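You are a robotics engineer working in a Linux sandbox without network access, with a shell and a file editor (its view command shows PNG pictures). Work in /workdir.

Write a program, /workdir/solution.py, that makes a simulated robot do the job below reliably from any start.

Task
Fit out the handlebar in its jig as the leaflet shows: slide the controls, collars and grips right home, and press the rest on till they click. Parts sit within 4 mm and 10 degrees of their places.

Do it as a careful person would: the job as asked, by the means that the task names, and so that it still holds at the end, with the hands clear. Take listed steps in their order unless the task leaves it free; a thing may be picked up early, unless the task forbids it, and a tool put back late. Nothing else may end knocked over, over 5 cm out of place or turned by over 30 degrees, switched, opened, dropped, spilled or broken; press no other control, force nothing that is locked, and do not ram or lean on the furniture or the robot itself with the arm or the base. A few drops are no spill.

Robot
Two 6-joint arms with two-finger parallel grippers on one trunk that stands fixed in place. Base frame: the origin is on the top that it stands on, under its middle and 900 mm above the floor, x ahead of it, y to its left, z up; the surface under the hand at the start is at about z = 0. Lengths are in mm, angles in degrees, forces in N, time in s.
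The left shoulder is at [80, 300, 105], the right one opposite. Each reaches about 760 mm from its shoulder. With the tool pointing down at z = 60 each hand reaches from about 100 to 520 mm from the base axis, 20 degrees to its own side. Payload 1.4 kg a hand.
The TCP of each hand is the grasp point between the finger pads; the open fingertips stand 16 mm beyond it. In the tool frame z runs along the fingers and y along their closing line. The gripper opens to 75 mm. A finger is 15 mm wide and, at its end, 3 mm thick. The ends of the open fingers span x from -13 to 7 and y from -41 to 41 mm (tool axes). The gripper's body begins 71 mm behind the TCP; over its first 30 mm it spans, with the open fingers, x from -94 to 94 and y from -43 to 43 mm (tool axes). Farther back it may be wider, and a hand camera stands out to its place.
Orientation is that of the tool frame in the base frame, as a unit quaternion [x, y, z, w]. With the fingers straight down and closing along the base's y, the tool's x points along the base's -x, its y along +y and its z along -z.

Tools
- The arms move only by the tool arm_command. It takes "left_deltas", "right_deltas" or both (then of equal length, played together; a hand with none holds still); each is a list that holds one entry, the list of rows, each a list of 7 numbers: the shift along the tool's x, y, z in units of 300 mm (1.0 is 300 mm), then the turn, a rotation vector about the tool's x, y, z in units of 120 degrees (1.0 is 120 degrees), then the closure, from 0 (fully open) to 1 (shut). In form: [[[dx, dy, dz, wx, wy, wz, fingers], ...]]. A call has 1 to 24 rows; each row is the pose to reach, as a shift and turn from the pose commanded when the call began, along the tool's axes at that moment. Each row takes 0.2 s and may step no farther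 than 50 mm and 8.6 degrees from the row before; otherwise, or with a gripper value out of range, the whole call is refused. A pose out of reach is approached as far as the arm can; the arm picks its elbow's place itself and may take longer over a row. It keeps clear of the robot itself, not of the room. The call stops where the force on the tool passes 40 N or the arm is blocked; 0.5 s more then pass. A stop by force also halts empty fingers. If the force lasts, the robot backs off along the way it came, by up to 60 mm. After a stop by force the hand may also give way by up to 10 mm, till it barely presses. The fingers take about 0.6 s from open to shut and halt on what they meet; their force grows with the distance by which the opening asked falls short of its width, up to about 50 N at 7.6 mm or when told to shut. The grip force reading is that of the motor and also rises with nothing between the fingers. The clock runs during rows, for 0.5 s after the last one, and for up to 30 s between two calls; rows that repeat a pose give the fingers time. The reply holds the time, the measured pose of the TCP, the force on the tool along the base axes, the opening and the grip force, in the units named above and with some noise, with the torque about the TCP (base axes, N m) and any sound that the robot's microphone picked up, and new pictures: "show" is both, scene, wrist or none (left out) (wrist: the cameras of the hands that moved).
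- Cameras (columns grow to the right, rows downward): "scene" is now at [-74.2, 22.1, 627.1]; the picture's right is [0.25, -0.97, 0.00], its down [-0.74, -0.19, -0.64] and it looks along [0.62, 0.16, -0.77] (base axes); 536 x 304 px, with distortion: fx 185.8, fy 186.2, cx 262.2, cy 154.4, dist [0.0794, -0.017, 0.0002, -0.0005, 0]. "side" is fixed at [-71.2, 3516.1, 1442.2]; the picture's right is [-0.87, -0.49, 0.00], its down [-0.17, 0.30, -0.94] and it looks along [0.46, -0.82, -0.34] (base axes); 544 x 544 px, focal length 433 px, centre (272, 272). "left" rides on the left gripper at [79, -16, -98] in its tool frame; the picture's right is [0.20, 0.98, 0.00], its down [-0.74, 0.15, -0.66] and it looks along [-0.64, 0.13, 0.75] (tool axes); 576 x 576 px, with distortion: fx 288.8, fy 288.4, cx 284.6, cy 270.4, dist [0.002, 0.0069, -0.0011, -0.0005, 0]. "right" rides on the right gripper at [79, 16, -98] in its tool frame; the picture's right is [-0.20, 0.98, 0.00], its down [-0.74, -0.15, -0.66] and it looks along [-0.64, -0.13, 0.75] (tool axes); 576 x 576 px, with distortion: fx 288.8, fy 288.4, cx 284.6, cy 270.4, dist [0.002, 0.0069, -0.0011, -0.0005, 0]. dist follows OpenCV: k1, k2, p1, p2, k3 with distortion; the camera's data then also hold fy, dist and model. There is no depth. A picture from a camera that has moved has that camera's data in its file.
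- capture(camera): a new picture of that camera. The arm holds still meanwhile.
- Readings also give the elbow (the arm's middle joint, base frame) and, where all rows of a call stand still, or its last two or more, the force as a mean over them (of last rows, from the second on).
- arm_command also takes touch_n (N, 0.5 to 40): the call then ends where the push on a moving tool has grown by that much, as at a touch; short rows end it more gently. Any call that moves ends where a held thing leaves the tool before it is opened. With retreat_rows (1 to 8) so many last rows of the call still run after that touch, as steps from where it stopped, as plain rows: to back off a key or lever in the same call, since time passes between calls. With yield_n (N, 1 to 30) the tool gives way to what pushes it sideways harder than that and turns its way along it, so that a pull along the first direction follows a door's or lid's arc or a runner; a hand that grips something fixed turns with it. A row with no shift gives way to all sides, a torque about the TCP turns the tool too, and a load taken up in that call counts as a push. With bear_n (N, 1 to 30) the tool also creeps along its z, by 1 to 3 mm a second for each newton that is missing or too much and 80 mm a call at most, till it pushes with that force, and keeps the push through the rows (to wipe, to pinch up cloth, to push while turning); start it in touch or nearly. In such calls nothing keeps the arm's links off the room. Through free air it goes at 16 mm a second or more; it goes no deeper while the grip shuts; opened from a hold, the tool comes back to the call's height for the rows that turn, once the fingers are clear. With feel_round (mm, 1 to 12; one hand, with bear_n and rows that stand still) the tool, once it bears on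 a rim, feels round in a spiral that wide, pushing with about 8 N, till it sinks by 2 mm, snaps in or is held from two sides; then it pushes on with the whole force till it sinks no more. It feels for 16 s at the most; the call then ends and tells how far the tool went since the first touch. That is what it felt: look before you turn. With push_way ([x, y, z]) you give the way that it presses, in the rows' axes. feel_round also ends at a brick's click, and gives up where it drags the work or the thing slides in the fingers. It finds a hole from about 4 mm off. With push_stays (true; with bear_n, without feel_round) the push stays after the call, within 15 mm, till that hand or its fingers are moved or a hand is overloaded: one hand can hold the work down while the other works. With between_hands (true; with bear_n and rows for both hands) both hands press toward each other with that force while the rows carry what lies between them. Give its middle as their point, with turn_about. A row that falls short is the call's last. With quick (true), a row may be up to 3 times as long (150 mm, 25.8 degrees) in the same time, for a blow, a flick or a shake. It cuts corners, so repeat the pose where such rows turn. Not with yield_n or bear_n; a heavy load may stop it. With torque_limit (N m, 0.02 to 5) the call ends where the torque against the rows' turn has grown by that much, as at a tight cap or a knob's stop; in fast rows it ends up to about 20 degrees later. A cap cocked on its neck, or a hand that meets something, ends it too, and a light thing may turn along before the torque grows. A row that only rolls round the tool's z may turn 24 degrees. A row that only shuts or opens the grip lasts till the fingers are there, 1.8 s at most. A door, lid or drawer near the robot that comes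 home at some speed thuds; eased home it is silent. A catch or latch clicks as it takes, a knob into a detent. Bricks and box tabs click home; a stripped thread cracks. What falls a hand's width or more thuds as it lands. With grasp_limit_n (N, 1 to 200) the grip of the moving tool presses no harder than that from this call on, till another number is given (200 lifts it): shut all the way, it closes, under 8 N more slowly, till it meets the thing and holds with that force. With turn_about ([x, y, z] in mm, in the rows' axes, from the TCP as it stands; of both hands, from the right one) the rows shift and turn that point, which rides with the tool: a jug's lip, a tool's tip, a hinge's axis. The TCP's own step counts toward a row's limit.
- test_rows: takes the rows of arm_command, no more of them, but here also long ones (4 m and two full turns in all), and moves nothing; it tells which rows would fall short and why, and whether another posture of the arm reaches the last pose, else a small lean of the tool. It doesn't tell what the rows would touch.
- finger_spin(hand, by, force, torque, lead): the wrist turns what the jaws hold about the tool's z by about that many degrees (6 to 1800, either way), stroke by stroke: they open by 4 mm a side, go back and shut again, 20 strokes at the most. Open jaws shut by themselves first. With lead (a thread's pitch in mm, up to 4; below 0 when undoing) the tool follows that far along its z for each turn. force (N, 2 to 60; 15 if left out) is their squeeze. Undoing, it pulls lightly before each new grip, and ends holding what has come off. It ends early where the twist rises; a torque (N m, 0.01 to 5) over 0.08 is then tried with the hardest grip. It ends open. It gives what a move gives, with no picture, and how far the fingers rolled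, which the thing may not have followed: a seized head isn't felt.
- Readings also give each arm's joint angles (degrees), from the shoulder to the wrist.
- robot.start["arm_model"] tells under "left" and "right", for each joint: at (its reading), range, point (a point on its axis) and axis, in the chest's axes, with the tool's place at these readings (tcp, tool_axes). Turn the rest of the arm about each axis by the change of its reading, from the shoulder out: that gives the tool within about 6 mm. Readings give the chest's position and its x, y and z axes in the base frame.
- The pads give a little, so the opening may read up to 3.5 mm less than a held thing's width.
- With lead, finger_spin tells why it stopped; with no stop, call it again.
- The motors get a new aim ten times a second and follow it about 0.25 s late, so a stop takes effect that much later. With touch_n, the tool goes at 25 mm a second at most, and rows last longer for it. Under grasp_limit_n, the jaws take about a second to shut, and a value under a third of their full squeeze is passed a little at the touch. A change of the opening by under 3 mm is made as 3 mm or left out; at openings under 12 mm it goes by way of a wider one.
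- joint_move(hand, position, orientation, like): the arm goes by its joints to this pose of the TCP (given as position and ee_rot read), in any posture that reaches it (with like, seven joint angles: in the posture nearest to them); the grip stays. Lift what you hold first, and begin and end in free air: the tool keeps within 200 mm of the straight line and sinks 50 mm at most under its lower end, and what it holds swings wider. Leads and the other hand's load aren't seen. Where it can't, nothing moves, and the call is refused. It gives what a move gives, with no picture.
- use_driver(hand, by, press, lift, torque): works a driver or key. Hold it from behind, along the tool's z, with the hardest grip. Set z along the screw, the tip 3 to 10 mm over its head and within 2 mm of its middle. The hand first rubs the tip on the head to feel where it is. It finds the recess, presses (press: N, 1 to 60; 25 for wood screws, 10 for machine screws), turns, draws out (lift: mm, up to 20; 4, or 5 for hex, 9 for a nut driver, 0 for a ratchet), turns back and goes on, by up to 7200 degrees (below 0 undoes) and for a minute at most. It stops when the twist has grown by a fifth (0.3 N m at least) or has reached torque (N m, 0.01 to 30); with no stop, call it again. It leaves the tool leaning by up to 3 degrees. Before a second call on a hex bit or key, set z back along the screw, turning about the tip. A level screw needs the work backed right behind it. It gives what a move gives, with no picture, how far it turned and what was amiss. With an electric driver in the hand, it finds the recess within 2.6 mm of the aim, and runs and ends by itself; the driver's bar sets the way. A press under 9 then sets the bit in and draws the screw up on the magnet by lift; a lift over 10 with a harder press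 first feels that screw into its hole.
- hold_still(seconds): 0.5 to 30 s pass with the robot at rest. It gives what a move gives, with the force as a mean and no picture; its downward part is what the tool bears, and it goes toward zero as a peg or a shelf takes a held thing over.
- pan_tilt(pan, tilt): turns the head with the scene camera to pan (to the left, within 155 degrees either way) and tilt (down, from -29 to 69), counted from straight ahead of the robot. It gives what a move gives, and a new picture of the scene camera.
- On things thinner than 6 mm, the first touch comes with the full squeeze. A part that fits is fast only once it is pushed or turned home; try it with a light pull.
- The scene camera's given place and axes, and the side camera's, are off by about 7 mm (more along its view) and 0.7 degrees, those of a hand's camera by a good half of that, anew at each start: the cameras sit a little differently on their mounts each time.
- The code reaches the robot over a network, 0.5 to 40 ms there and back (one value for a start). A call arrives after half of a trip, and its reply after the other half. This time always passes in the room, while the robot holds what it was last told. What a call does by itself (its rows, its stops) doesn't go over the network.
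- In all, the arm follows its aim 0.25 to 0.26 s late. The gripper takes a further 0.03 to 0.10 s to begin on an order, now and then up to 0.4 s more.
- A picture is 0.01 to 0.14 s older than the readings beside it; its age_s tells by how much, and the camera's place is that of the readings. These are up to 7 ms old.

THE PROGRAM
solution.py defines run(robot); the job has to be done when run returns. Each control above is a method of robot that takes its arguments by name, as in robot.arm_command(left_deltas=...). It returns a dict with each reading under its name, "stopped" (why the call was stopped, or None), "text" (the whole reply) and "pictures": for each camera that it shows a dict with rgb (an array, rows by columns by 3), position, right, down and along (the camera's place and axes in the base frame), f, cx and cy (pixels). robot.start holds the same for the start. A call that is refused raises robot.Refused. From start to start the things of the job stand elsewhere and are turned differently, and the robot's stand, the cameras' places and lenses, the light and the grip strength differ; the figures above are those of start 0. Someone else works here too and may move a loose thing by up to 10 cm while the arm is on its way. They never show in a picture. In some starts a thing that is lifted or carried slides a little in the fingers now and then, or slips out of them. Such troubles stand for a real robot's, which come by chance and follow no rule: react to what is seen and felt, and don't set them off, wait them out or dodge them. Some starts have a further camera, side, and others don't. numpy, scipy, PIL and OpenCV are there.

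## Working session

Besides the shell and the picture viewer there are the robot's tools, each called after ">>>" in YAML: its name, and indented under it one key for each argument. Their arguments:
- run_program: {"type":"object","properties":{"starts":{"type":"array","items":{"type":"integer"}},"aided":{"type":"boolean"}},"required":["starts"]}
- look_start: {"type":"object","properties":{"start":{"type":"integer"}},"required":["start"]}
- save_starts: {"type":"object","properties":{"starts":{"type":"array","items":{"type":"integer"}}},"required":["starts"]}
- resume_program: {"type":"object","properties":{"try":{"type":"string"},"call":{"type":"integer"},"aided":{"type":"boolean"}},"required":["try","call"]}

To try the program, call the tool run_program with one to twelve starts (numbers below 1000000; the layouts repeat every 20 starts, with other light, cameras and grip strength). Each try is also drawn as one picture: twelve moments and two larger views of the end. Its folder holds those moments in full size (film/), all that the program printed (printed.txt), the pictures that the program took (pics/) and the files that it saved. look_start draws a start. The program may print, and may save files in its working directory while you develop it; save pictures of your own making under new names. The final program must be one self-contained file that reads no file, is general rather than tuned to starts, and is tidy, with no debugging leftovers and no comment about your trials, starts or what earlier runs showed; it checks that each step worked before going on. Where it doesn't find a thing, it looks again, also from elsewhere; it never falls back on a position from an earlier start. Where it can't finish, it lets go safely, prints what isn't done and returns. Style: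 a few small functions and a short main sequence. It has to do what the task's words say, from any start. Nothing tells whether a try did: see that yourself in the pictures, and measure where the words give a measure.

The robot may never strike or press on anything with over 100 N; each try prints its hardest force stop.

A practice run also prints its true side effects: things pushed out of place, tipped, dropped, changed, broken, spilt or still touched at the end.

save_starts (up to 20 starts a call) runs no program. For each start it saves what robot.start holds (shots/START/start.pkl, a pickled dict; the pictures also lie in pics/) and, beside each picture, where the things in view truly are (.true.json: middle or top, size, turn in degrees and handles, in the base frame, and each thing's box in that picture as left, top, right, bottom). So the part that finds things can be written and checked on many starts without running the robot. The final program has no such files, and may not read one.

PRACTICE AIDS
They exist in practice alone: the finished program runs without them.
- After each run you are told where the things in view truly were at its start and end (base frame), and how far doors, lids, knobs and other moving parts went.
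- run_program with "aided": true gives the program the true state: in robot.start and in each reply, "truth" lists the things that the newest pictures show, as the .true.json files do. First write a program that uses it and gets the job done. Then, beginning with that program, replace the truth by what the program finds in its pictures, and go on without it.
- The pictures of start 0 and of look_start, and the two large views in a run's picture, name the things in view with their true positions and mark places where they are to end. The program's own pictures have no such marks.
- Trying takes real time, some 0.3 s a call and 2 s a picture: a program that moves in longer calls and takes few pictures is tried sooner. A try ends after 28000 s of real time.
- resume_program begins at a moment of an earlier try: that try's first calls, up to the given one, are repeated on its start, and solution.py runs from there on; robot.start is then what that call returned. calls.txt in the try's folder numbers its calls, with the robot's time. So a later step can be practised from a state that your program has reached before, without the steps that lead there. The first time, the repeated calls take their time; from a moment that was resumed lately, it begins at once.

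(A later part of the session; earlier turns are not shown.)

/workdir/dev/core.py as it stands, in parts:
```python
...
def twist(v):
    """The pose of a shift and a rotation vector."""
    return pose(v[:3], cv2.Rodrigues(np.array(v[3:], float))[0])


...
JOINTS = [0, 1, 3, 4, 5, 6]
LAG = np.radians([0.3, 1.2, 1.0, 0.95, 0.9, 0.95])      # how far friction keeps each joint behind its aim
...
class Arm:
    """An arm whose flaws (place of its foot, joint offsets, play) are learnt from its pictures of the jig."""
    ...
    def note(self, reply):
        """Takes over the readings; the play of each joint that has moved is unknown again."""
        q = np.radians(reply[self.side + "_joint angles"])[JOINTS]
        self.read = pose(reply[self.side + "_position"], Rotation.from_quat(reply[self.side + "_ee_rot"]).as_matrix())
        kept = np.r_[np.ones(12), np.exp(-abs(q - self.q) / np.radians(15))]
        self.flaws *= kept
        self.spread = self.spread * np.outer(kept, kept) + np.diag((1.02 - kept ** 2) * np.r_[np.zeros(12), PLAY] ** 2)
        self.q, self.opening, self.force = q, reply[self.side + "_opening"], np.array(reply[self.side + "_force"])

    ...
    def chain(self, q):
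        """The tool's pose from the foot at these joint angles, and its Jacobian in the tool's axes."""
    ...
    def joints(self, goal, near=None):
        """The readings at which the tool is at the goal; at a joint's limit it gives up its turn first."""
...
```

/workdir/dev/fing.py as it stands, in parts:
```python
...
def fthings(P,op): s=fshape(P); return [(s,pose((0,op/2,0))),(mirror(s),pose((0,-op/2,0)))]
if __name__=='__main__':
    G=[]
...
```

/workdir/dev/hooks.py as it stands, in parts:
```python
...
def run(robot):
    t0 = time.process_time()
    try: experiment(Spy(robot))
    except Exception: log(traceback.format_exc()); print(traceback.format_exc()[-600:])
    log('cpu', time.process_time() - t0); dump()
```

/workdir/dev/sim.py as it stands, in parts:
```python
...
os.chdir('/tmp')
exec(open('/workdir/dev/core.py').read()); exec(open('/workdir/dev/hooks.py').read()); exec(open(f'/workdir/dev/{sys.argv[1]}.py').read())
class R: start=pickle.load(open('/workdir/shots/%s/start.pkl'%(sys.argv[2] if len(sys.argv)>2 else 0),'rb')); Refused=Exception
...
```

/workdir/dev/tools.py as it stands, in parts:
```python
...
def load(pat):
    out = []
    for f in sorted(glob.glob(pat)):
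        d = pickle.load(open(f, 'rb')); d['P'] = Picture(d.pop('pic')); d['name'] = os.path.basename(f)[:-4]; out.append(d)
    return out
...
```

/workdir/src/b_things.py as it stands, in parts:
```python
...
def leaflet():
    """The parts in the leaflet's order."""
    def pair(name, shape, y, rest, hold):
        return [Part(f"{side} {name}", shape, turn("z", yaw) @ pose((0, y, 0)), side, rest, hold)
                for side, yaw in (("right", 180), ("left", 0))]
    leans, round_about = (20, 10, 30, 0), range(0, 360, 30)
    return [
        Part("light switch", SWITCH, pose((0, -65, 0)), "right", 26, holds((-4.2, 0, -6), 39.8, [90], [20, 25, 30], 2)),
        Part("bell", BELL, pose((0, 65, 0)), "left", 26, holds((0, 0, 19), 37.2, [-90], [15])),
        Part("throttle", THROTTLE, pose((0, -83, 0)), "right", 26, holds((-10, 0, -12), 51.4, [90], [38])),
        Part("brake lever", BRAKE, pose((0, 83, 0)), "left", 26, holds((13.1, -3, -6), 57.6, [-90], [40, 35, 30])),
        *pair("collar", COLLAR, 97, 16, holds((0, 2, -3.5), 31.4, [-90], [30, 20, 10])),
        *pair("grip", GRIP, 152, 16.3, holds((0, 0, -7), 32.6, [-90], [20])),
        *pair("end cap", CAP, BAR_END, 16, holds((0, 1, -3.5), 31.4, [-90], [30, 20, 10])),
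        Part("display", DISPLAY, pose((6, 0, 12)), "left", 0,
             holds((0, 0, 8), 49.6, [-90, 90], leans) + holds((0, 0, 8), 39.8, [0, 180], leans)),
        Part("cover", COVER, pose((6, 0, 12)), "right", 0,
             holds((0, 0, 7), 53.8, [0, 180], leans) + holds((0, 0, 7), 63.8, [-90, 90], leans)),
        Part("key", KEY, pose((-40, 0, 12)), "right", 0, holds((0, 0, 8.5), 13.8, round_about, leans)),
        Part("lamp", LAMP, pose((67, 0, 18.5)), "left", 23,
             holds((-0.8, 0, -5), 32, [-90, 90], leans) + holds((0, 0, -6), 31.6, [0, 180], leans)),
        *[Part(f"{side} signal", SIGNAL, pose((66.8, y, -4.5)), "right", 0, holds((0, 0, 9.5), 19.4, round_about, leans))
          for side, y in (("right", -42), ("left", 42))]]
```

```bash
cd /workdir; grep -v survey runs/008_start0/log.txt | sed 's/light switch/switch/; s/  */ /g; s/\[ /[/g' | cut -c1-200 | head -112
```

```text
[0] mount [86.6 -15.2 -98.8 -34.2 -28. 74.6]
[0] mount [75.4 15. -95.9 -29.5 -36.2 96.7]
[26] switch jq 0.67 q 0.68 rel [135. 94.8 -56.1 -0.5 0.2 -0.2] tcp [-7.6 -6.2 43.2] f [1.2 0.4 1.9] op 52.1 true-est [0.2 2.2 0.8] yaw -90.0 tilt 0
[28] switch jq 0.60 q 0.58 rel [134.9 93.8 -56.4 -0.3 0.2 0.2] tcp [-1.5 -7.5 12.8] f [4.8 5.2 0.9] op 52.1 true-est [0.3 3.2 1.1] yaw -90.0 tilt 0
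[30] switch jq 0.60 q 0.60 rel [134.3 94.8 -56. -0.1 0.3 0.7] tcp [-3.4 -6.6 13.3] f [5.4 4.5 1.4] op 52.1 true-est [0.9 2.2 0.7] yaw -90.0 tilt 0
[32] switch jq 0.65 q 0.54 rel [134.2 96. -56.1 0. 0.4 0.8] tcp [-2.9 -6. 11.1] f [5.4 5.2 1. ] op 52.1 true-est [1.1 1. 0.7] yaw -90.0 tilt 0
[34] switch jq 0.80 q 0.58 rel [134.5 95.2 -56.5 -0.1 0.4 0.3] tcp [-5.1 -6.4 7.9] f [0.6 0.4 1. ] op 52.1 true-est [0.7 1.8 1.1] yaw -90.0 tilt 0
[36] switch jq 0.77 q 0.56 rel [133.5 96.5 -56.1 0. 0.4 0.9] tcp [-2.3 -6.6 8.8] f [-3.3 -2. -1.3] op 52.1 true-est [1.8 0.5 0.7] yaw -90.0 tilt 0
[39] switch jq 0.61 q 0.57 rel [134.8 96.9 -56.5 -0.3 3.4 1. ] tcp [-4.7 -6.6 10.5] f [-2.4 -2.2 -0.1] op 40.2 true-est [1.5 0.1 0.7] yaw -90.0 tilt 3
[41] switch jq 0.66 q 0.58 rel [136.3 95.4 -21.6 -0.6 4.1 1.3] tcp [-4.9 -6.3 10.4] f [-4.2 -3.7 -1.6] op 40.2 true-est [0. 1.6 1.7] yaw -90.0 tilt 3
[45] switch jq 0.74 q 0.61 rel [-7.6 -168.5 -3.1 0.4 1.2 1. ] tcp [-4.8 -5.8 10.2] f [1.9 0.6 0.9] op 40.2 true-est [2.9 -0.5 -0.3] yaw -90.0 tilt 1
[47] switch jq 0.68 q 0.61 rel [3.2 -161.6 -2. -0.3 0.3 0. ] tcp [-4.9 -5.9 10.3] f [-1.5 -1.5 -2. ] op 40.2 true-est [3. -0.4 -0.3] yaw -91.0 tilt 2
[49] switch jq 0.70 q 0.62 rel [0.6 -161. 5.6 0.2 -1.1 0.2] tcp [-5. -6.2 10.4] f [2.8 0.5 1.8] op 40.2 true-est [2.7 1. 0.3] yaw -91.0 tilt 3
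[51] switch jq 0.76 q 0.60 rel [-1.9 -162.1 -5.8 -0.2 0.7 -0. ] tcp [-4.8 -6.1 10.3] f [0.3 0.6 1.5] op 40.2 true-est [3.2 1.1 -0.6] yaw -91.0 tilt 1
[53] switch jq 0.68 q 0.64 rel [1.1 -162.9 5.3 0.3 -0.7 0.2] tcp [-5. -6.2 10.4] f [-1.1 1.1 -1.5] op 40.2 true-est [3.2 0.9 -0.5] yaw -91.0 tilt 2
[55] switch jq 0.74 q 0.61 rel [0.7 -161.5 -4.9 -0.2 0.7 -0.5] tcp [-4.9 -6. 10.3] f [0.9 -0.6 1.5] op 40.2 true-est [2.5 0.5 -0.5] yaw -91.0 tilt 1
[57] switch jq 0.70 q 0.65 rel [-0.3 -163.6 4.7 0.4 -1. -0.1] tcp [-4.9 -6. 10.4] f [0.6 -0.7 -1.5] op 40.2 true-est [2.6 0.6 -0.8] yaw -91.0 tilt 3
[59] switch jq 0.74 q 0.61 rel [-0.2 -155.9 -4.2 -0.1 0.8 0.3] tcp [-5. -6.3 10.5] f [-1.5 -1.1 -0.9] op 40.2 true-est [2.4 -0.1 -0.2] yaw -90.0 tilt 1
[61] switch jq 0.73 q 0.65 rel [0.3 -158.1 5.7 -0.4 -1.1 0.1] tcp [-4.8 -6. 10.3] f [0.7 -0.1 -1.4] op 40.2 true-est [3.1 1.1 -0.8] yaw -91.0 tilt 3
[63] switch jq 0.76 q 0.58 rel [-0.3 -156.4 -7. 0.3 1.2 0.6] tcp [-4.9 -6.1 10.4] f [0.8 -0.3 0.9] op 40.2 true-est [2.5 0.4 -0.5] yaw -90.0 tilt 0
[65] switch jq 0.72 q 0.58 rel [1.9 -156.3 6.6 0.1 -0.8 -0.6] tcp [-5. -6.3 10.5] f [0.2 -0.4 -1.7] op 40.2 true-est [2.4 1.3 -0.7] yaw -91.0 tilt 2
[67] switch jq 0.77 q 0.62 rel [-2.1 -157.9 -5.6 -0.6 0.6 0.4] tcp [-4.7 -6.2 10.4] f [0.6 1.4 1.5] op 40.2 true-est [3.3 0.9 -0.8] yaw -90.0 tilt 1
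[69] switch jq 0.69 q 0.60 rel [-0.4 -156.7 5.2 0.6 -0.4 -0.3] tcp [-5. -6.3 10.5] f [-0.4 0.1 -2.3] op 40.2 true-est [2.7 1.7 -0.4] yaw -91.0 tilt 2
[70] aimed 151.0
[71] switch jq 0.72 q 0.60 rel [0.5 -152.7 -1.5 -0.7 0.2 -0.3] tcp [-4.9 -6.3 10.5] f [-1.2 -2.5 3.1] op 40.2 true-est [1.7 0.7 -0.8] yaw -91.0 tilt 1
[72] aimed 145.0
[73] switch jq 0.59 q 0.58 rel [-0.1 -153.6 -2.3 -1.9 0.2 -0.7] tcp [-4.9 -6.3 10.5] f [-2.1 -6.4 2. ] op 40.2 true-est [0.3 0.6 -1. ] yaw -92.0 tilt 1
[74] aimed 134.0
[75] switch jq 0.77 q 0.70 rel [0.1 -127.1 0.8 0.9 -0.1 0.1] tcp [-4.8 -5.7 10.2] f [-2.3 -2.8 -1. ] op 40.2 true-est [1.2 2.1 -1. ] yaw -90.0 tilt 2
[76] aimed 89.0
[77] switch jq 0.77 q 0.72 rel [-0. -87.5 0.4 0.1 -0.1 0.1] tcp [-4.7 -5.7 10.2] f [-1.4 -2.3 0.1] op 40.2 true-est [1.2 0.5 -1.7] yaw -90.0 tilt 2
[78] aimed 44.0
[79] switch jq 0.81 q 0.71 rel [0.2 -45.2 0.4 -0.4 -0.8 -0.8] tcp [-4.6 -5.9 10.2] f [-2.5 -4.1 -0.9] op 40.2 true-est [1.1 1.2 -0.5] yaw -90.0 tilt 2
[80] aimed 5
[81] switch jq 0.80 q 0.65 rel [-0.4 -4.2 1.3 2.5 0.4 1. ] tcp [-4.4 -4.5 9.4] f [-2.2 -2.7 0.4] op 40.0 true-est [1.6 1.2 -1.7] yaw -89.0 tilt 2
[82] aimed -3
[83] switch jq 0.76 q 0.67 rel [-0.5 -2.1 0.9 -2.3 -0.2 -0.2] tcp [-4.5 -4.8 9.8] f [-1.7 -4.6 0.7] op 40.0 true-est [1.7 2.1 -1.2] yaw -91.0 tilt 2
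[84] aimed -8
[85] switch jq 0.77 q 0.63 rel [-0.4 -1.7 0.6 -2.7 -0.1 -0. ] tcp [-4.6 -5.1 10. ] f [-1.4 -4.9 8.1] op 40.0 true-est [0.6 1.7 -0.9] yaw -91.0 tilt 2
[86] aimed -14
[87] switch jq 0.75 q 0.66 rel [0.1 -0.5 0.2 -1.9 -1. -1.6] tcp [-4.8 -6.2 10.4] f [-2.2 -11.2 6.2] op 40.0 true-est [0.2 0.5 -0.3] yaw -91.0 tilt 1
[89] switch jq 0.76 q 0.68 rel [0. -1.6 0.3 -1.1 -0.7 -1.9] tcp [-3.2 14.6 7.4] f [0.4 -5.3 2.5] op 50.0 true-est [-0.8 1.6 -0.5] yaw -92.0 tilt 0
[91] switch jq 0.69 q 0.70 rel [-0.2 -1.6 0.6 -0.5 -0.9 -1.9] tcp [-5.2 14.2 49.6] f [-0.5 -0.1 -2.4] op 50.0 true-est [0.5 1.6 -0.7] yaw -91.0 tilt 0
[93] bell jq 0.75 q 0.71 rel [128.3 76. -56.1 -0.3 0.1 -0.2] tcp [-0.8 3.1 66.8] f [-3.2 1.1 -2.4] op 48.9 true-est [-0.2 0.8 -0.1] yaw -90.0 tilt 0
[95] bell jq 0.72 q 0.76 rel [128.9 78.1 -56. -0.3 0.3 0.2] tcp [1.9 1. 52.2] f [-0.2 -0.3 2.3] op 48.9 true-est [-0.8 -1.2 -0.3] yaw -90.0 tilt 0
[97] bell jq 0.77 q 0.75 rel [128.9 78.2 -55.7 0.1 0.2 -0.4] tcp [-1.3 3.9 40.4] f [-1. -0.8 1.2] op 48.9 true-est [-0.9 -1.2 -0.6] yaw -90.0 tilt 0
[99] bell jq 0.77 q 0.75 rel [129.1 77.7 -55.2 0.3 0.2 -1. ] tcp [0.1 5.8 33.8] f [0.1 -0.4 1.5] op 48.9 true-est [-1.1 -0.6 -1. ] yaw -90.0 tilt 0
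[101] bell jq 0.82 q 0.78 rel [129.7 77.2 -54.8 0.4 0. -1.2] tcp [1. 3.6 34.6] f [3. -0.2 0.6] op 48.9 true-est [-1.6 -0.1 -1.5] yaw -90.0 tilt 0
[103] bell jq 0.79 q 0.79 rel [130.3 77.4 -54.8 0.6 0.7 -1.1] tcp [-0.1 4. 34.7] f [3.3 0.8 0.8] op 37.0 true-est [-1.3 -0.1 -1.4] yaw -90.0 tilt 1
[105] bell jq 0.76 q 0.76 rel [127.2 78. -26. 0.1 1.7 -1.1] tcp [-0.3 3.5 34.5] f [0. -0.9 -1.7] op 37.0 true-est [-1.6 -1. -1.1] yaw -90.0 tilt 2
[107] TEXT left hand out of reach, approached as far as the arm can: row 7 (row 7: joint 4 at its end (1 is at the shoulder); short by 18.0 mm and 1.0 degrees)
[109] bell jq 0.68 q 0.75 rel [3.7 181.3 -4.3 1. 1. -0.2] tcp [-0.2 3.6 34.4] f [1.5 -0.7 1.3] op 37.0 true-est [0.1 -1. -0.8] yaw -89.0 tilt 1
[111] bell jq 0.66 q 0.75 rel [-2.9 171.5 3.5 0.4 -0.8 0.7] tcp [-0.2 3.7 34.5] f [1.6 0.5 0.5] op 37.0 true-est [0.2 0.7 -0.6] yaw -89.0 tilt 2
[113] bell jq 0.66 q 0.76 rel [2.5 170.4 -4.3 -0.3 0.5 -0.1] tcp [-0.1 3.6 34.4] f [-0.9 0. -2.3] op 37.0 true-est [-0.6 -0.5 -0.9] yaw -89.0 tilt 1
[115] bell jq 0.64 q 0.74 rel [-1.3 173.4 4.8 0.3 -0.5 -0.7] tcp [-0.2 3.6 34.3] f [0.2 0. -2.9] op 37.0 true-est [0.5 -0.3 -1. ] yaw -90.0 tilt 1
[117] bell jq 0.65 q 0.74 rel [2.2 169.8 -3.5 -0.3 0.5 0.6] tcp [-0.2 3.7 34.4] f [-0.3 1.7 1.8] op 37.0 true-est [-0.3 1.1 -0.7] yaw -88.0 tilt 1
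[119] bell jq 0.65 q 0.73 rel [-3.3 173.1 3.4 0.5 -0.5 -0. ] tcp [-0.1 3.7 34.4] f [-0.2 -0.6 -2.5] op 37.0 true-est [0.5 0.1 -0.6] yaw -89.0 tilt 1
[121] bell jq 0.70 q 0.75 rel [3.8 169.6 -3.2 -0.7 0.3 -0.1] tcp [-0.1 3.6 34.3] f [-1.4 0.2 -1.6] op 37.0 true-est [0.3 0.2 0.1] yaw -89.0 tilt 1
[123] bell jq 0.67 q 0.75 rel [-3.3 168.6 2.7 0.6 -0.7 0.2] tcp [-0.1 3.7 34.4] f [1.5 0.9 1.2] op 37.0 true-est [-0.4 0.6 -0.8] yaw -89.0 tilt 1
[125] bell jq 0.69 q 0.77 rel [1.7 164. -4. -0.6 0.9 -0.6] tcp [-0.2 3.5 34.2] f [-1.3 -0.3 -3.2] op 37.0 true-est [0.1 0.7 -0.1] yaw -90.0 tilt 1
[127] bell jq 0.64 q 0.75 rel [-2.6 168.1 5.2 0.4 -0.5 0.7] tcp [-0.1 3.6 34.4] f [0.5 0.4 -2. ] op 37.0 true-est [-0.2 -0. -0.4] yaw -89.0 tilt 1
[129] bell jq 0.67 q 0.75 rel [2.8 165.4 -4. -0.2 0.6 -0.5] tcp [-0.2 3.6 34.3] f [0. 0. 1.9] op 37.0 true-est [-0.8 1.5 -0.2] yaw -90.0 tilt 1
[131] bell jq 0.62 q 0.71 rel [-3. 167.8 3.9 0.4 -0.6 0.1] tcp [-0.2 3.7 34.5] f [0.2 -0.3 -1.4] op 37.0 true-est [0.3 0.4 -1. ] yaw -89.0 tilt 1
[133] bell jq 0.67 q 0.77 rel [1.9 164.4 -4. -0.7 0.8 -0.3] tcp [-0.2 3.6 34.4] f [-2. -1.3 -0.7] op 37.0 true-est [-0.1 0.4 -0.2] yaw -89.0 tilt 1
[134] aimed 160.6
[135] bell jq 0.65 q 0.75 rel [1. 163.2 3.1 0.6 -1.3 0.5] tcp [-0.1 3.8 34.5] f [1.4 1.5 1.2] op 37.0 true-est [-0.5 2. -0.3] yaw -89.0 tilt 2
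[136] aimed 154.6
[137] bell jq 0.68 q 0.76 rel [0.7 153.6 -3.7 -0.4 1. 0.3] tcp [-0.1 3.5 34.3] f [-0.5 1.1 1. ] op 37.0 true-est [0.1 1.3 0.5] yaw -89.0 tilt 1
[138] aimed 143.6
[139] bell jq 0.59 q 0.74 rel [-0.5 145.5 2.9 -0.1 -1. 0.1] tcp [-0.2 3.2 34.3] f [2.3 1.1 0.1] op 37.0 true-est [0.9 1.4 -0.1] yaw -89.0 tilt 2
[140] aimed 98.6
[141] bell jq 0.67 q 0.81 rel [-0.1 97.7 -1.2 0.2 0.2 -0. ] tcp [0. 3.2 34.3] f [-1.9 1.5 -1.8] op 37.0 true-est [0.1 1.4 -1. ] yaw -89.0 tilt 0
[142] aimed 53.599999999999994
[143] bell jq 0.80 q 0.80 rel [0. 56.2 0.5 -0.2 0.2 -0.4] tcp [0. 3.2 34.3] f [-1.4 2.1 -1.7] op 37.0 true-est [0. -0.3 -0.7] yaw -89.0 tilt 0
[144] aimed 5
[145] bell jq 0.71 q 0.74 rel [-0.2 3.8 0.9 -0.4 0. -0.6] tcp [0.1 2.4 33.6] f [-1.7 2.7 -1.4] op 37.0 true-est [0.3 -0.9 -1.1] yaw -89.0 tilt 0
[146] aimed -3
[147] bell jq 0.74 q 0.79 rel [-0.4 1.4 1.3 0.6 -0.1 0.3] tcp [0.2 2.2 33.4] f [-1.4 4. -0.9] op 37.0 true-est [0.5 -1.2 -1.5] yaw -88.0 tilt 1
[148] TEXT left hand out of reach, approached as far as the arm can: row 2 (row 2: the arm would meet the other arm; short by 8.0 mm and 1.0 degrees)
[148] aimed -8
[149] bell jq 0.73 q 0.79 rel [-0.4 1.7 1.5 1. -0. -0. ] tcp [0.1 2.1 33.3] f [-2.5 4. 0. ] op 37.0 true-est [0.6 -1.3 -1.6] yaw -88.0 tilt 2
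[150] TEXT left hand out of reach, approached as far as the arm can: row 1 (row 1: the arm would meet the other arm; short by 4.0 mm and 0.0 degrees)
[150] aimed -14
[151] bell jq 0.73 q 0.75 rel [-0.3 1.5 1.3 1. -0.1 0. ] tcp [0.1 2.2 33.3] f [-2.5 3.4 -0.5] op 37.0 true-est [0.5 -1.2 -1.5] yaw -88.0 tilt 2
[153] bell jq 0.74 q 0.77 rel [-0.3 1.3 1. -0.8 0.2 -0.1] tcp [3.5 -2. 34. ] f [-1.5 2. -2.1] op 47.0 true-est [0.3 -1.6 -1.2] yaw -89.0 tilt 0
[155] bell jq 0.71 q 0.75 rel [-0.2 1.6 0.8 -0.1 0.1 -1.6] tcp [-6. 11.7 70.3] f [-2.2 3. -5.9] op 47.0 true-est [0.3 -1.6 -1. ] yaw -89.0 tilt 0
[158] throttle jq 0.83 q 0.71 rel [70.5 -186.4 -55.9 -0.2 -0.3 0.2] tcp [-13.2 -8.7 31.3] f [-0.2 -1.2 1.6] op 62.9 true-est [-0.5 -0.6 0.1] yaw -90.0 tilt 0
[160] throttle jq 0.75 q 0.63 rel [70.2 -185.6 -55.9 -0.1 -0.4 0.7] tcp [-7.9 -8.2 18.7] f [-0.3 -0.7 0.7] op 62.9 true-est [-0.2 -1.4 0.1] yaw -90.0 tilt 0
[162] throttle jq 0.65 q 0.59 rel [70.5 -186.6 -56.6 0.2 -0.5 0.2] tcp [-11.2 -9.4 4.9] f [-1. 1.1 1.2] op 62.9 true-est [-0.5 -0.4 0.8] yaw -90.0 tilt 0
[164] throttle jq 0.62 q 0.56 rel [70.2 -186.1 -56.7 0.5 -0.6 0.8] tcp [-10.2 -9. 0.8] f [0.1 0. 1.3] op 62.9 true-est [-0.2 -0.9 0.9] yaw -90.0 tilt 0
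[166] throttle jq 0.77 q 0.53 rel [70.2 -184.9 -57.2 1.1 -1.2 0. ] tcp [-10.1 -10.1 1. ] f [-0.1 0.7 2.9] op 51.3 true-est [-0.2 -2.1 1.4] yaw -90.0 tilt 0
[168] throttle jq 0.87 q 0.67 rel [69.9 -187.4 -23.3 0.4 -0.2 1. ] tcp [-9.7 -7.8 0.5] f [-0.3 -0.1 -2.7] op 51.3 true-est [-0.9 0.4 0.5] yaw -90.0 tilt 1
[170] throttle jq 0.67 q 0.68 rel [0.9 -152.9 3.3 1. -0.8 -0.4] tcp [-9.5 -7.2 0.4] f [2.5 -1.7 -0.2] op 51.3 true-est [0. -0.1 -0.1] yaw -91.0 tilt 1
[172] throttle jq 0.69 q 0.70 rel [-0.9 -143.9 -5.6 -0.2 1.5 -0.1] tcp [-9.4 -6.9 0.3] f [-1. -1. -0.8] op 51.3 true-est [0.1 0.9 -0.2] yaw -91.0 tilt 2
[174] throttle jq 0.66 q 0.67 rel [2.1 -142.4 5.2 -0.1 -1.2 0.1] tcp [-9.6 -7.2 0.4] f [0.7 -1.2 -2.4] op 51.3 true-est [-0.1 0.4 -0. ] yaw -91.0 tilt 2
[176] throttle jq 0.73 q 0.71 rel [-2.5 -145.5 -6.5 -1.4 1.1 0.8] tcp [-9.6 -7.4 0.5] f [0.6 0.3 1.2] op 51.3 true-est [0.6 0.5 -0.3] yaw -91.0 tilt 2
[178] throttle jq 0.64 q 0.66 rel [-1.2 -144.6 5.3 0.7 -1.2 -1. ] tcp [-9.6 -7.3 0.4] f [0.3 0.2 0.7] op 51.3 true-est [0.2 0.6 -0.1] yaw -92.0 tilt 2
[180] throttle jq 0.70 q 0.71 rel [0.5 -143.8 -5. 0.4 1.4 1. ] tcp [-9.5 -6.8 0.2] f [-1.9 0.1 -2.2] op 51.3 true-est [0.6 0.8 0.2] yaw -90.0 tilt 1
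[182] throttle jq 0.65 q 0.64 rel [0.2 -144.1 5.7 0.1 -1. -0.9] tcp [-9.5 -7.1 0.4] f [1.9 -1.1 -0.3] op 51.3 true-est [0.7 0.1 -0.5] yaw -92.0 tilt 2
[184] throttle jq 0.78 q 0.71 rel [0. -139.7 -6.2 0. 1.3 0.1] tcp [-9.5 -6.8 0.3] f [-0.1 -1.8 1.5] op 51.3 true-est [1.1 0.7 0.4] yaw -91.0 tilt 1
[186] throttle jq 0.65 q 0.67 rel [1.4 -138.1 5.9 0.3 -1.3 -0.5] tcp [-9.5 -7.1 0.4] f [0.2 -1.1 -3.7] op 51.3 true-est [0.5 0.1 -0.6] yaw -91.0 tilt 2
[188] throttle jq 0.64 q 0.71 rel [-1.5 -138.8 -5.1 -1.4 1. 0.8] tcp [-9.6 -7.5 0.5] f [0.9 0.4 0.6] op 51.3 true-est [0.6 -0.2 0.4] yaw -91.0 tilt 1
[190] throttle jq 0.63 q 0.69 rel [-0.4 -139.1 4.4 1. -1. -0.6] tcp [-9.5 -7.3 0.4] f [1.1 1. 0.3] op 51.3 true-est [0.4 1.1 -0.2] yaw -91.0 tilt 2
[192] throttle jq 0.66 q 0.73 rel [0.3 -138.1 -4.8 -0.3 1.2 1.1] tcp [-9.5 -7.1 0.3] f [-2.1 0.5 -2.3] op 51.3 true-est [0.8 0.1 0. ] yaw -90.0 tilt 1
[194] throttle jq 0.70 q 0.62 rel [0.9 -138.5 7. 0.6 -2.1 -1.7] tcp [-9.7 -7.5 0.5] f [2.3 -0.6 1.4] op 51.3 true-est [0.1 -0.5 0.3] yaw -92.0 tilt 2
[195] aimed 133.0
[196] throttle jq 0.69 q 0.71 rel [0.8 -136. -6.2 -0.6 1.7 1. ] tcp [-9.5 -7.1 0.4] f [-1.4 -0.4 -2.2] op 51.3 true-est [-0.7 0. 0.5] yaw -90.0 tilt 2
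[197] aimed 127.0
[198] throttle jq 0.62 q 0.69 rel [-1.6 -135.3 -2.2 -1.9 0.3 -1.5] tcp [-9.6 -7.3 0.4] f [2.5 -4.2 1.4] op 51.3 true-est [0.6 -0.7 0.4] yaw -93.0 tilt 3
[199] aimed 116.0
[200] throttle jq 0.68 q 0.71 rel [-1. -136.6 -4. -5.5 1.1 -3. ] tcp [-9.6 -7.2 0.4] f [-1.7 -16.1 3.5] op 51.3 true-est [0. -0.4 -0.8] yaw -94.0 tilt 6
[201] aimed 71.0
```

View /workdir/runs/008_start0/film.png

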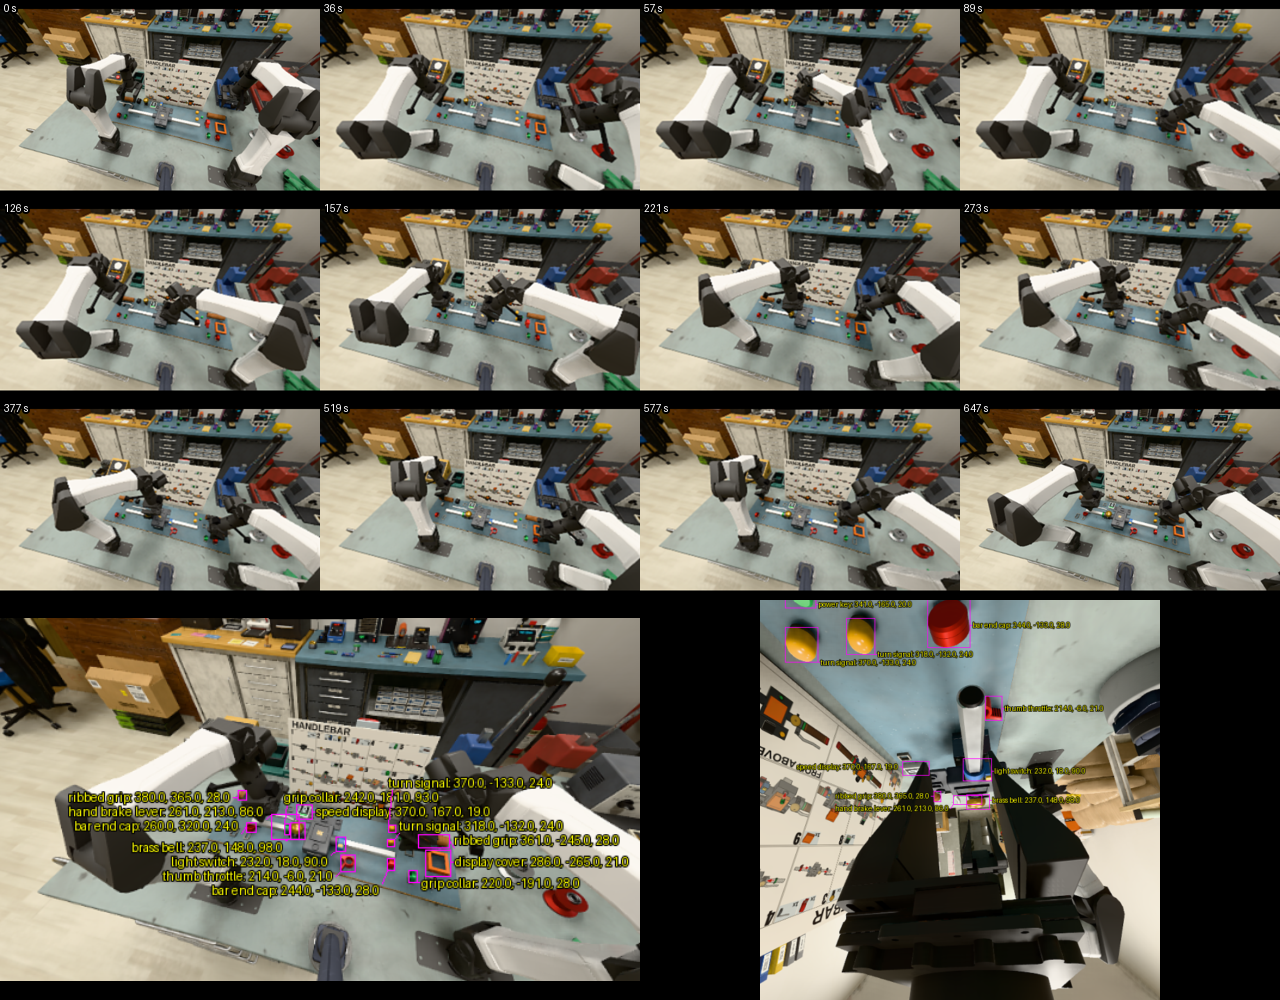

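```bash
cd /workdir
cat > dev/jl.py <<'E'
import pickle,sys,os
exec(open('/workdir/dev/core.py').read()); np.set_printoptions(precision=1,suppress=True,linewidth=220,formatter={'float':lambda x:f'{x:5.1f}'})
def joint_log(run,side):
    s=int(run.split('start')[1])
    class R: start=pickle.load(open(f'/workdir/shots/{s%20}/start.pkl','rb'))
    Arm.find_mount=lambda *a:np.eye(4)
    a=Arm(R,side); rec=pickle.load(open(f'/workdir/runs/{run}/rec.pkl','rb'))['rec']; T=a.chain(a.q)[0]; out=[]; aim=a.q.copy(); a.limits=a.limits+[-1,1]
    for i,(name,kw,r) in enumerate(rec):
        q=np.radians(r[side+'_joint angles'])[JOINTS]; rows=kw.get(side+'_deltas'); aims=[]
        if rows:
            for row in rows[0]:
                T1=T@twist(np.array(row[:6])*np.repeat([300,np.radians(120)],3)); aim=a.joints(a.foot@T1,aim); aims.append(np.degrees(aim))
            T=T1
        out.append(dict(i=i+1,t=r['time'],q=np.degrees(q),aim=np.degrees(aim),aims=aims,f=np.array(r[side+'_force']),m=np.array(r[side+'_moment']),bad=bool(rows) and ('short by' in r['text'] or bool(r['stopped'])),J=a.chain(q)))
    return out
if __name__=='__main__':
    L=joint_log(sys.argv[1],sys.argv[2]); lo,hi=int(sys.argv[3]),int(sys.argv[4])
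    for a,b in zip(L[lo-1:],L[lo:hi]): print(b['i'],b['t'],len(b['aims']),'daim',b['aim']-a['aim'],'dq',b['q']-a['q'],'lag',b['aim']-b['q'],b['f'],'BAD'*b['bad'])
E
python dev/jl.py 008_start0 right 38 92
```

```text
39 58.1 3 daim [  0.0   0.0  -0.0   0.0  -0.0  -0.0] dq [  0.0   0.0   0.0   0.1   0.0   0.0] lag [  0.1   0.4  -0.9   0.8  -1.1  -0.8] [ -2.4  -2.2  -0.1] 
40 59.5 4 daim [ -0.5   2.7 -11.9   9.3  -0.0  -0.0] dq [ -0.3   2.2 -12.1   8.7  -0.1  -0.2] lag [ -0.1   0.9  -0.7   1.3  -1.0  -0.7] [ -4.0  -4.0  -1.9] 
41 60.6 3 daim [  0.0   0.0  -0.0   0.0  -0.0  -0.0] dq [  0.0   0.0   0.0   0.6   0.0   0.0] lag [ -0.1   0.9  -0.7   0.7  -1.0  -0.7] [ -4.2  -3.7  -1.6] 
42 62.8 4 daim [ -0.2 -11.7  -0.1   0.3   0.1   2.9] dq [ -0.3  -8.8  -1.0   0.5  -0.4   1.3] lag [ -0.1  -2.0   0.2   0.6  -0.5   0.9] [ -0.9   0.1  -2.2] 
43 65.5 11 daim [-20.2 -59.7  73.2   1.3  -3.1 -23.5] dq [-20.0 -61.3  72.3   0.8  -2.4 -20.6] lag [ -0.3  -0.4   1.1   1.1  -1.2  -2.0] [  1.4   0.2   1.8] 
44 66.8 4 daim [  0.7   0.2  17.2 -17.7   0.0   1.1] dq [  0.5  -0.1  17.9 -14.3  -0.5  -1.1] lag [ -0.1  -0.2   0.4  -2.3  -0.7   0.2] [  2.1  -1.1   0.8] 
45 68.0 3 daim [ -0.0   0.0  -0.0   0.0  -0.0  -0.0] dq [  0.0  -0.1   0.1  -1.1   0.0   0.0] lag [ -0.1  -0.1   0.3  -1.2  -0.7   0.2] [  1.9   0.6   0.9] 
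46 69.4 4 daim [  1.5   2.8  -3.3  -1.4   2.7   2.4] dq [  1.1   2.3  -2.0  -1.3   1.1   1.4] lag [  0.3   0.4  -1.0  -1.2   0.9   1.2] [ -1.5  -2.1  -2.1] 
47 70.5 3 daim [  0.0   0.0  -0.0   0.0   0.0  -0.0] dq [  0.1   0.0   0.0  -0.2   0.2   0.4] lag [  0.2   0.4  -1.0  -1.0   0.7   0.8] [ -1.5  -1.5  -2.0] 
48 71.9 4 daim [  0.2  -3.5   2.5   2.1  -0.4   0.3] dq [  0.3  -2.2   0.4   0.1  -0.1   0.3] lag [  0.2  -0.9   1.1   0.9   0.3   0.8] [  1.3  -1.5   1.2] 
49 73.0 3 daim [  0.0   0.0  -0.0   0.0   0.0   0.0] dq [  0.0  -0.1   0.0   0.0   0.0   0.1] lag [  0.2  -0.8   1.1   0.9   0.3   0.7] [  2.8   0.5   1.8] 
50 74.4 3 daim [ -1.0   3.3   0.5  -2.1  -1.7  -1.6] dq [ -0.3   2.1   0.7  -0.2  -0.3   0.0] lag [ -0.5   0.3   0.8  -1.0  -1.1  -0.9] [ -0.5   1.1   0.6] 
51 75.5 3 daim [  0.0   0.0  -0.0   0.0  -0.0  -0.0] dq [  0.0   0.0   0.0  -0.2   0.0   0.1] lag [ -0.5   0.3   0.8  -0.8  -1.1  -1.0] [  0.3   0.6   1.5] 
52 77.0 4 daim [ -0.1  -2.8  -2.9   2.6   1.9  -0.5] dq [ -0.3  -1.3  -1.3   0.9   0.1  -0.7] lag [ -0.3  -1.1  -0.8   0.8   0.7  -0.8] [ -0.2   0.6  -1.9] 
53 78.1 3 daim [ -0.0   0.0  -0.0   0.0  -0.0  -0.0] dq [ -0.1   0.0  -0.1   0.2   0.0   0.0] lag [ -0.2  -1.1  -0.7   0.6   0.7  -0.8] [ -1.1   1.1  -1.5] 
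54 79.5 4 daim [  0.9   3.0   2.7  -2.6   0.0   2.4] dq [  0.5   1.7   0.9  -0.9   0.2   0.8] lag [  0.2   0.2   1.0  -1.1   0.5   0.8] [  1.3  -0.5   0.7] 
55 80.6 3 daim [ -0.0   0.0  -0.0   0.0  -0.0  -0.0] dq [  0.0   0.0   0.0  -0.2   0.0   0.1] lag [  0.2   0.2   1.0  -0.9   0.5   0.7] [  0.9  -0.6   1.5] 
56 82.1 4 daim [ -0.0  -3.3  -2.4   2.7   0.0  -2.5] dq [ -0.2  -2.1  -0.3   0.9  -0.1  -0.9] lag [  0.3  -1.0  -1.1   0.9   0.6  -0.9] [  0.8  -0.8  -1.6] 
57 83.2 3 daim [ -0.0   0.0  -0.0   0.0  -0.0  -0.0] dq [  0.0  -0.1  -0.1   0.2   0.1   0.0] lag [  0.3  -0.9  -1.0   0.7   0.5  -0.9] [  0.6  -0.7  -1.5] 
58 84.4 3 daim [  1.4   4.2  -0.4  -2.7   0.2   3.3] dq [  1.5   2.6  -0.2  -0.9   0.0   1.3] lag [  0.2   0.7  -1.2  -1.1   0.7   1.1] [ -0.7  -1.4  -2.2] 
59 85.5 3 daim [ -0.0   0.0  -0.0   0.0  -0.0  -0.0] dq [  0.0   0.0   0.0  -0.2   0.0   0.2] lag [  0.2   0.7  -1.2  -0.9   0.7   0.9] [ -1.5  -1.1  -0.9] 
60 86.8 3 daim [ -0.7  -3.3  -0.2   2.2   0.3   0.1] dq [ -0.3  -1.8  -0.3   0.5   0.1   0.0] lag [ -0.2  -0.8  -1.0   0.8   0.9   1.0] [  0.2   0.0  -1.7] 
61 87.9 3 daim [ -0.0   0.0  -0.0   0.0  -0.0  -0.0] dq [  0.0  -0.2  -0.1   0.0   0.3   0.1] lag [ -0.2  -0.6  -0.9   0.8   0.6   0.9] [  0.7  -0.1  -1.4] 
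62 89.4 4 daim [ -0.4   3.4   2.5  -2.5  -2.7  -2.0] dq [ -0.4   2.5   0.7  -0.5  -1.0  -0.6] lag [ -0.1   0.2   0.9  -1.3  -1.1  -0.4] [ -0.5   0.5   1.8] 
63 90.5 3 daim [ -0.0   0.0  -0.0   0.0  -0.0  -0.0] dq [  0.0   0.0   0.0  -0.3  -0.1  -0.1] lag [ -0.1   0.2   0.9  -1.0  -1.0  -0.3] [  0.8  -0.3   0.9] 
64 92.0 4 daim [  1.2  -3.5  -2.7   2.5   3.0   2.9] dq [  0.6  -1.9  -1.1   0.7   1.1   1.5] lag [  0.5  -1.4  -0.7   0.8   0.8   1.1] [  1.6  -0.2  -1.8] 
65 93.1 3 daim [  0.0   0.0  -0.0   0.0   0.0   0.0] dq [  0.0  -0.2  -0.1   0.1   0.0   0.1] lag [  0.5  -1.2  -0.6   0.7   0.8   1.0] [  0.2  -0.4  -1.7] 
66 94.6 4 daim [ -0.8   2.9   3.0  -2.4  -2.3  -2.7] dq [ -0.2   1.5   1.3  -0.4  -0.4  -0.9] lag [ -0.1   0.2   1.2  -1.3  -1.1  -0.8] [ -0.3   0.3   1.1] 
67 95.7 3 daim [ -0.0   0.0  -0.0   0.0  -0.0  -0.0] dq [ -0.1   0.0   0.0  -0.1  -0.1  -0.3] lag [ -0.0   0.2   1.2  -1.2  -1.0  -0.5] [  0.6   1.4   1.5] 
68 97.1 4 daim [ -0.2  -2.8  -2.8   2.2  -0.2   2.1] dq [ -0.1  -1.7  -0.8   0.4  -0.2   0.8] lag [ -0.2  -0.9  -0.8   0.6  -0.9   0.9] [ -0.1   0.0  -2.8] 
69 98.3 3 daim [  0.0   0.0  -0.0   0.0   0.0   0.0] dq [  0.0   0.0   0.0   0.1   0.0   0.1] lag [ -0.2  -0.9  -0.8   0.5  -0.9   0.8] [ -0.4   0.1  -2.3] 
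70 99.9 5 daim [  2.0   3.8   1.7  -3.1   2.4   1.1] dq [  1.3   1.9  -0.1  -0.7   0.8   0.9] lag [  0.6   0.9   1.0  -1.8   0.7   1.0] [ -1.9  -3.7   4.5] 
71 101.0 3 daim [ -0.0   0.0  -0.0   0.0  -0.0  -0.0] dq [  0.1   0.0   0.0   0.0   0.1   0.1] lag [  0.5   0.9   1.0  -1.8   0.6   0.9] [ -1.2  -2.5   3.1] 
72 102.5 4 daim [  1.3   0.1  -1.9  -0.8  -1.9   1.2] dq [  0.8   0.1  -0.1   0.3   0.8   1.2] lag [  1.0   1.0  -0.9  -3.0  -2.2   0.8] [ -3.2  -6.6   1.7] 
73 103.6 3 daim [  0.0  -0.0   0.0  -0.0   0.0   0.0] dq [  0.0   0.1   0.0   0.1   0.0   0.1] lag [  1.0   0.9  -0.9  -3.1  -2.2   0.7] [ -2.1  -6.4   2.0] 
74 105.2 4 daim [  2.8   1.0  -0.9  -2.2  -0.7   2.6] dq [  3.6   1.1  -0.9  -3.4  -1.3   2.5] lag [  0.2   0.8  -0.9  -1.8  -1.6   0.8] [ -1.9  -1.0  -1.4] 
75 106.3 3 daim [  0.0   0.0  -0.0   0.0   0.0   0.0] dq [  0.0   0.0   0.0  -0.2  -0.3   0.0] lag [  0.2   0.8  -0.9  -1.6  -1.3   0.8] [ -2.3  -2.8  -1.0] 
76 108.6 8 daim [  7.4   5.1  -4.1  -3.0   5.0   7.3] dq [  7.2   5.1  -3.9  -3.2   2.8   7.3] lag [  0.4   0.7  -1.1  -1.4   0.9   0.9] [ -1.6  -3.5  -0.9] 
77 109.7 3 daim [ -0.0   0.0  -0.0   0.0  -0.0  -0.0] dq [  0.0   0.0  -0.1  -0.1   0.0   0.2] lag [  0.4   0.7  -1.0  -1.3   0.9   0.7] [ -1.4  -2.3   0.1] 
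78 112.2 9 daim [  6.4   6.3  -5.7  -2.4   2.5   6.4] dq [  6.3   6.1  -5.6  -2.3   2.3   6.0] lag [  0.6   1.0  -1.1  -1.4   1.1   1.0] [ -1.3  -2.8   0.5] 
79 113.3 3 daim [ -0.0   0.0  -0.0   0.0  -0.0  -0.0] dq [  0.0   0.0   0.0   0.0   0.0   0.1] lag [  0.6   1.0  -1.1  -1.4   1.1   0.9] [ -2.5  -4.1  -0.9] 
80 115.6 8 daim [  4.2   6.6  -6.8  -0.6   0.5   3.6] dq [  4.6   6.5  -6.8  -0.9   1.1   3.7] lag [  0.2   1.1  -1.1  -1.1   0.5   0.8] [ -1.8  -3.5  -0.1] 
81 116.7 3 daim [ -0.0   0.0  -0.0   0.0  -0.0  -0.0] dq [  0.0   0.0   0.0   0.0   0.0   0.2] lag [  0.2   1.1  -1.1  -1.1   0.5   0.6] [ -2.2  -2.7   0.4] 
82 117.8 2 daim [  1.8   2.7  -3.3   3.8   2.8   1.9] dq [  1.5   2.1  -3.0   2.7   2.8   1.7] lag [  0.5   1.7  -1.4  -0.0   0.5   0.8] [ -1.3  -4.8   0.4] 
83 118.9 3 daim [ -0.0   0.0  -0.0   0.0  -0.0  -0.0] dq [  0.0   0.0  -0.1   0.0   0.2   0.2] lag [  0.5   1.7  -1.3  -0.0   0.3   0.6] [ -1.7  -4.6   0.7] 
84 120.4 4 daim [  0.1   0.3   2.4  -4.5  -3.2   0.6] dq [  0.1   0.1  -0.1   0.1  -0.3   0.1] lag [  0.5   1.9   1.2  -4.6  -2.7   1.1] [ -0.4  -5.3   8.8] 
85 121.5 3 daim [  0.0  -0.0   0.0  -0.0   0.0   0.0] dq [  0.0   0.0   0.0   0.0  -0.1   0.1] lag [  0.5   1.9   1.2  -4.6  -2.6   1.0] [ -1.4  -4.9   8.1] 
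86 123.4 6 daim [  0.6   0.7  -2.1  -3.1  -1.3   1.4] dq [  0.1   0.0   0.0  -0.1  -0.3   1.1] lag [  1.0   2.6  -0.8  -7.6  -3.6   1.3] [ -1.3 -11.7   6.9] 
87 124.5 3 daim [  0.0  -0.0   0.0  -0.0   0.0   0.0] dq [  0.0   0.0  -0.1   0.0   0.0   0.0] lag [  1.0   2.6  -0.7  -7.6  -3.6   1.3] [ -2.2 -11.2   6.2] 
88 126.0 4 daim [  0.0  -0.0   0.0  -0.0   0.0   0.0] dq [  0.6   1.3   0.0  -4.2  -1.6   0.4] lag [  0.4   1.3  -0.7  -3.4  -2.0   0.9] [ -0.1  -4.8   2.1] 
89 127.1 3 daim [ -0.0  -0.0   0.0   0.0   0.0  -0.0] dq [  0.0   0.0   0.0   0.0   0.0   0.0] lag [  0.4   1.3  -0.7  -3.4  -2.0   0.9] [  0.4  -5.3   2.5] 
90 129.4 8 daim [ -1.7  -4.9  -6.7  11.4  -0.5  -2.9] dq [ -0.8  -2.3  -6.2   6.4  -1.3  -1.2] lag [ -0.5  -1.3  -1.2   1.6  -1.2  -0.8] [ -0.6   1.0  -1.0] 
91 130.5 3 daim [ -0.0   0.0  -0.0   0.0  -0.0  -0.0] dq [  0.0   0.0  -0.1   0.4   0.0   0.0] lag [ -0.5  -1.3  -1.1   1.2  -1.2  -0.8] [ -0.5  -0.1  -2.4] 
92 133.5 0 daim [  0.0   0.0   0.0   0.0   0.0   0.0] dq [  0.0  -0.1   0.0   0.1   0.0   0.0] lag [ -0.5  -1.2  -1.1   1.1  -1.2  -0.8] [ -1.0   0.3  -2.0] 
```

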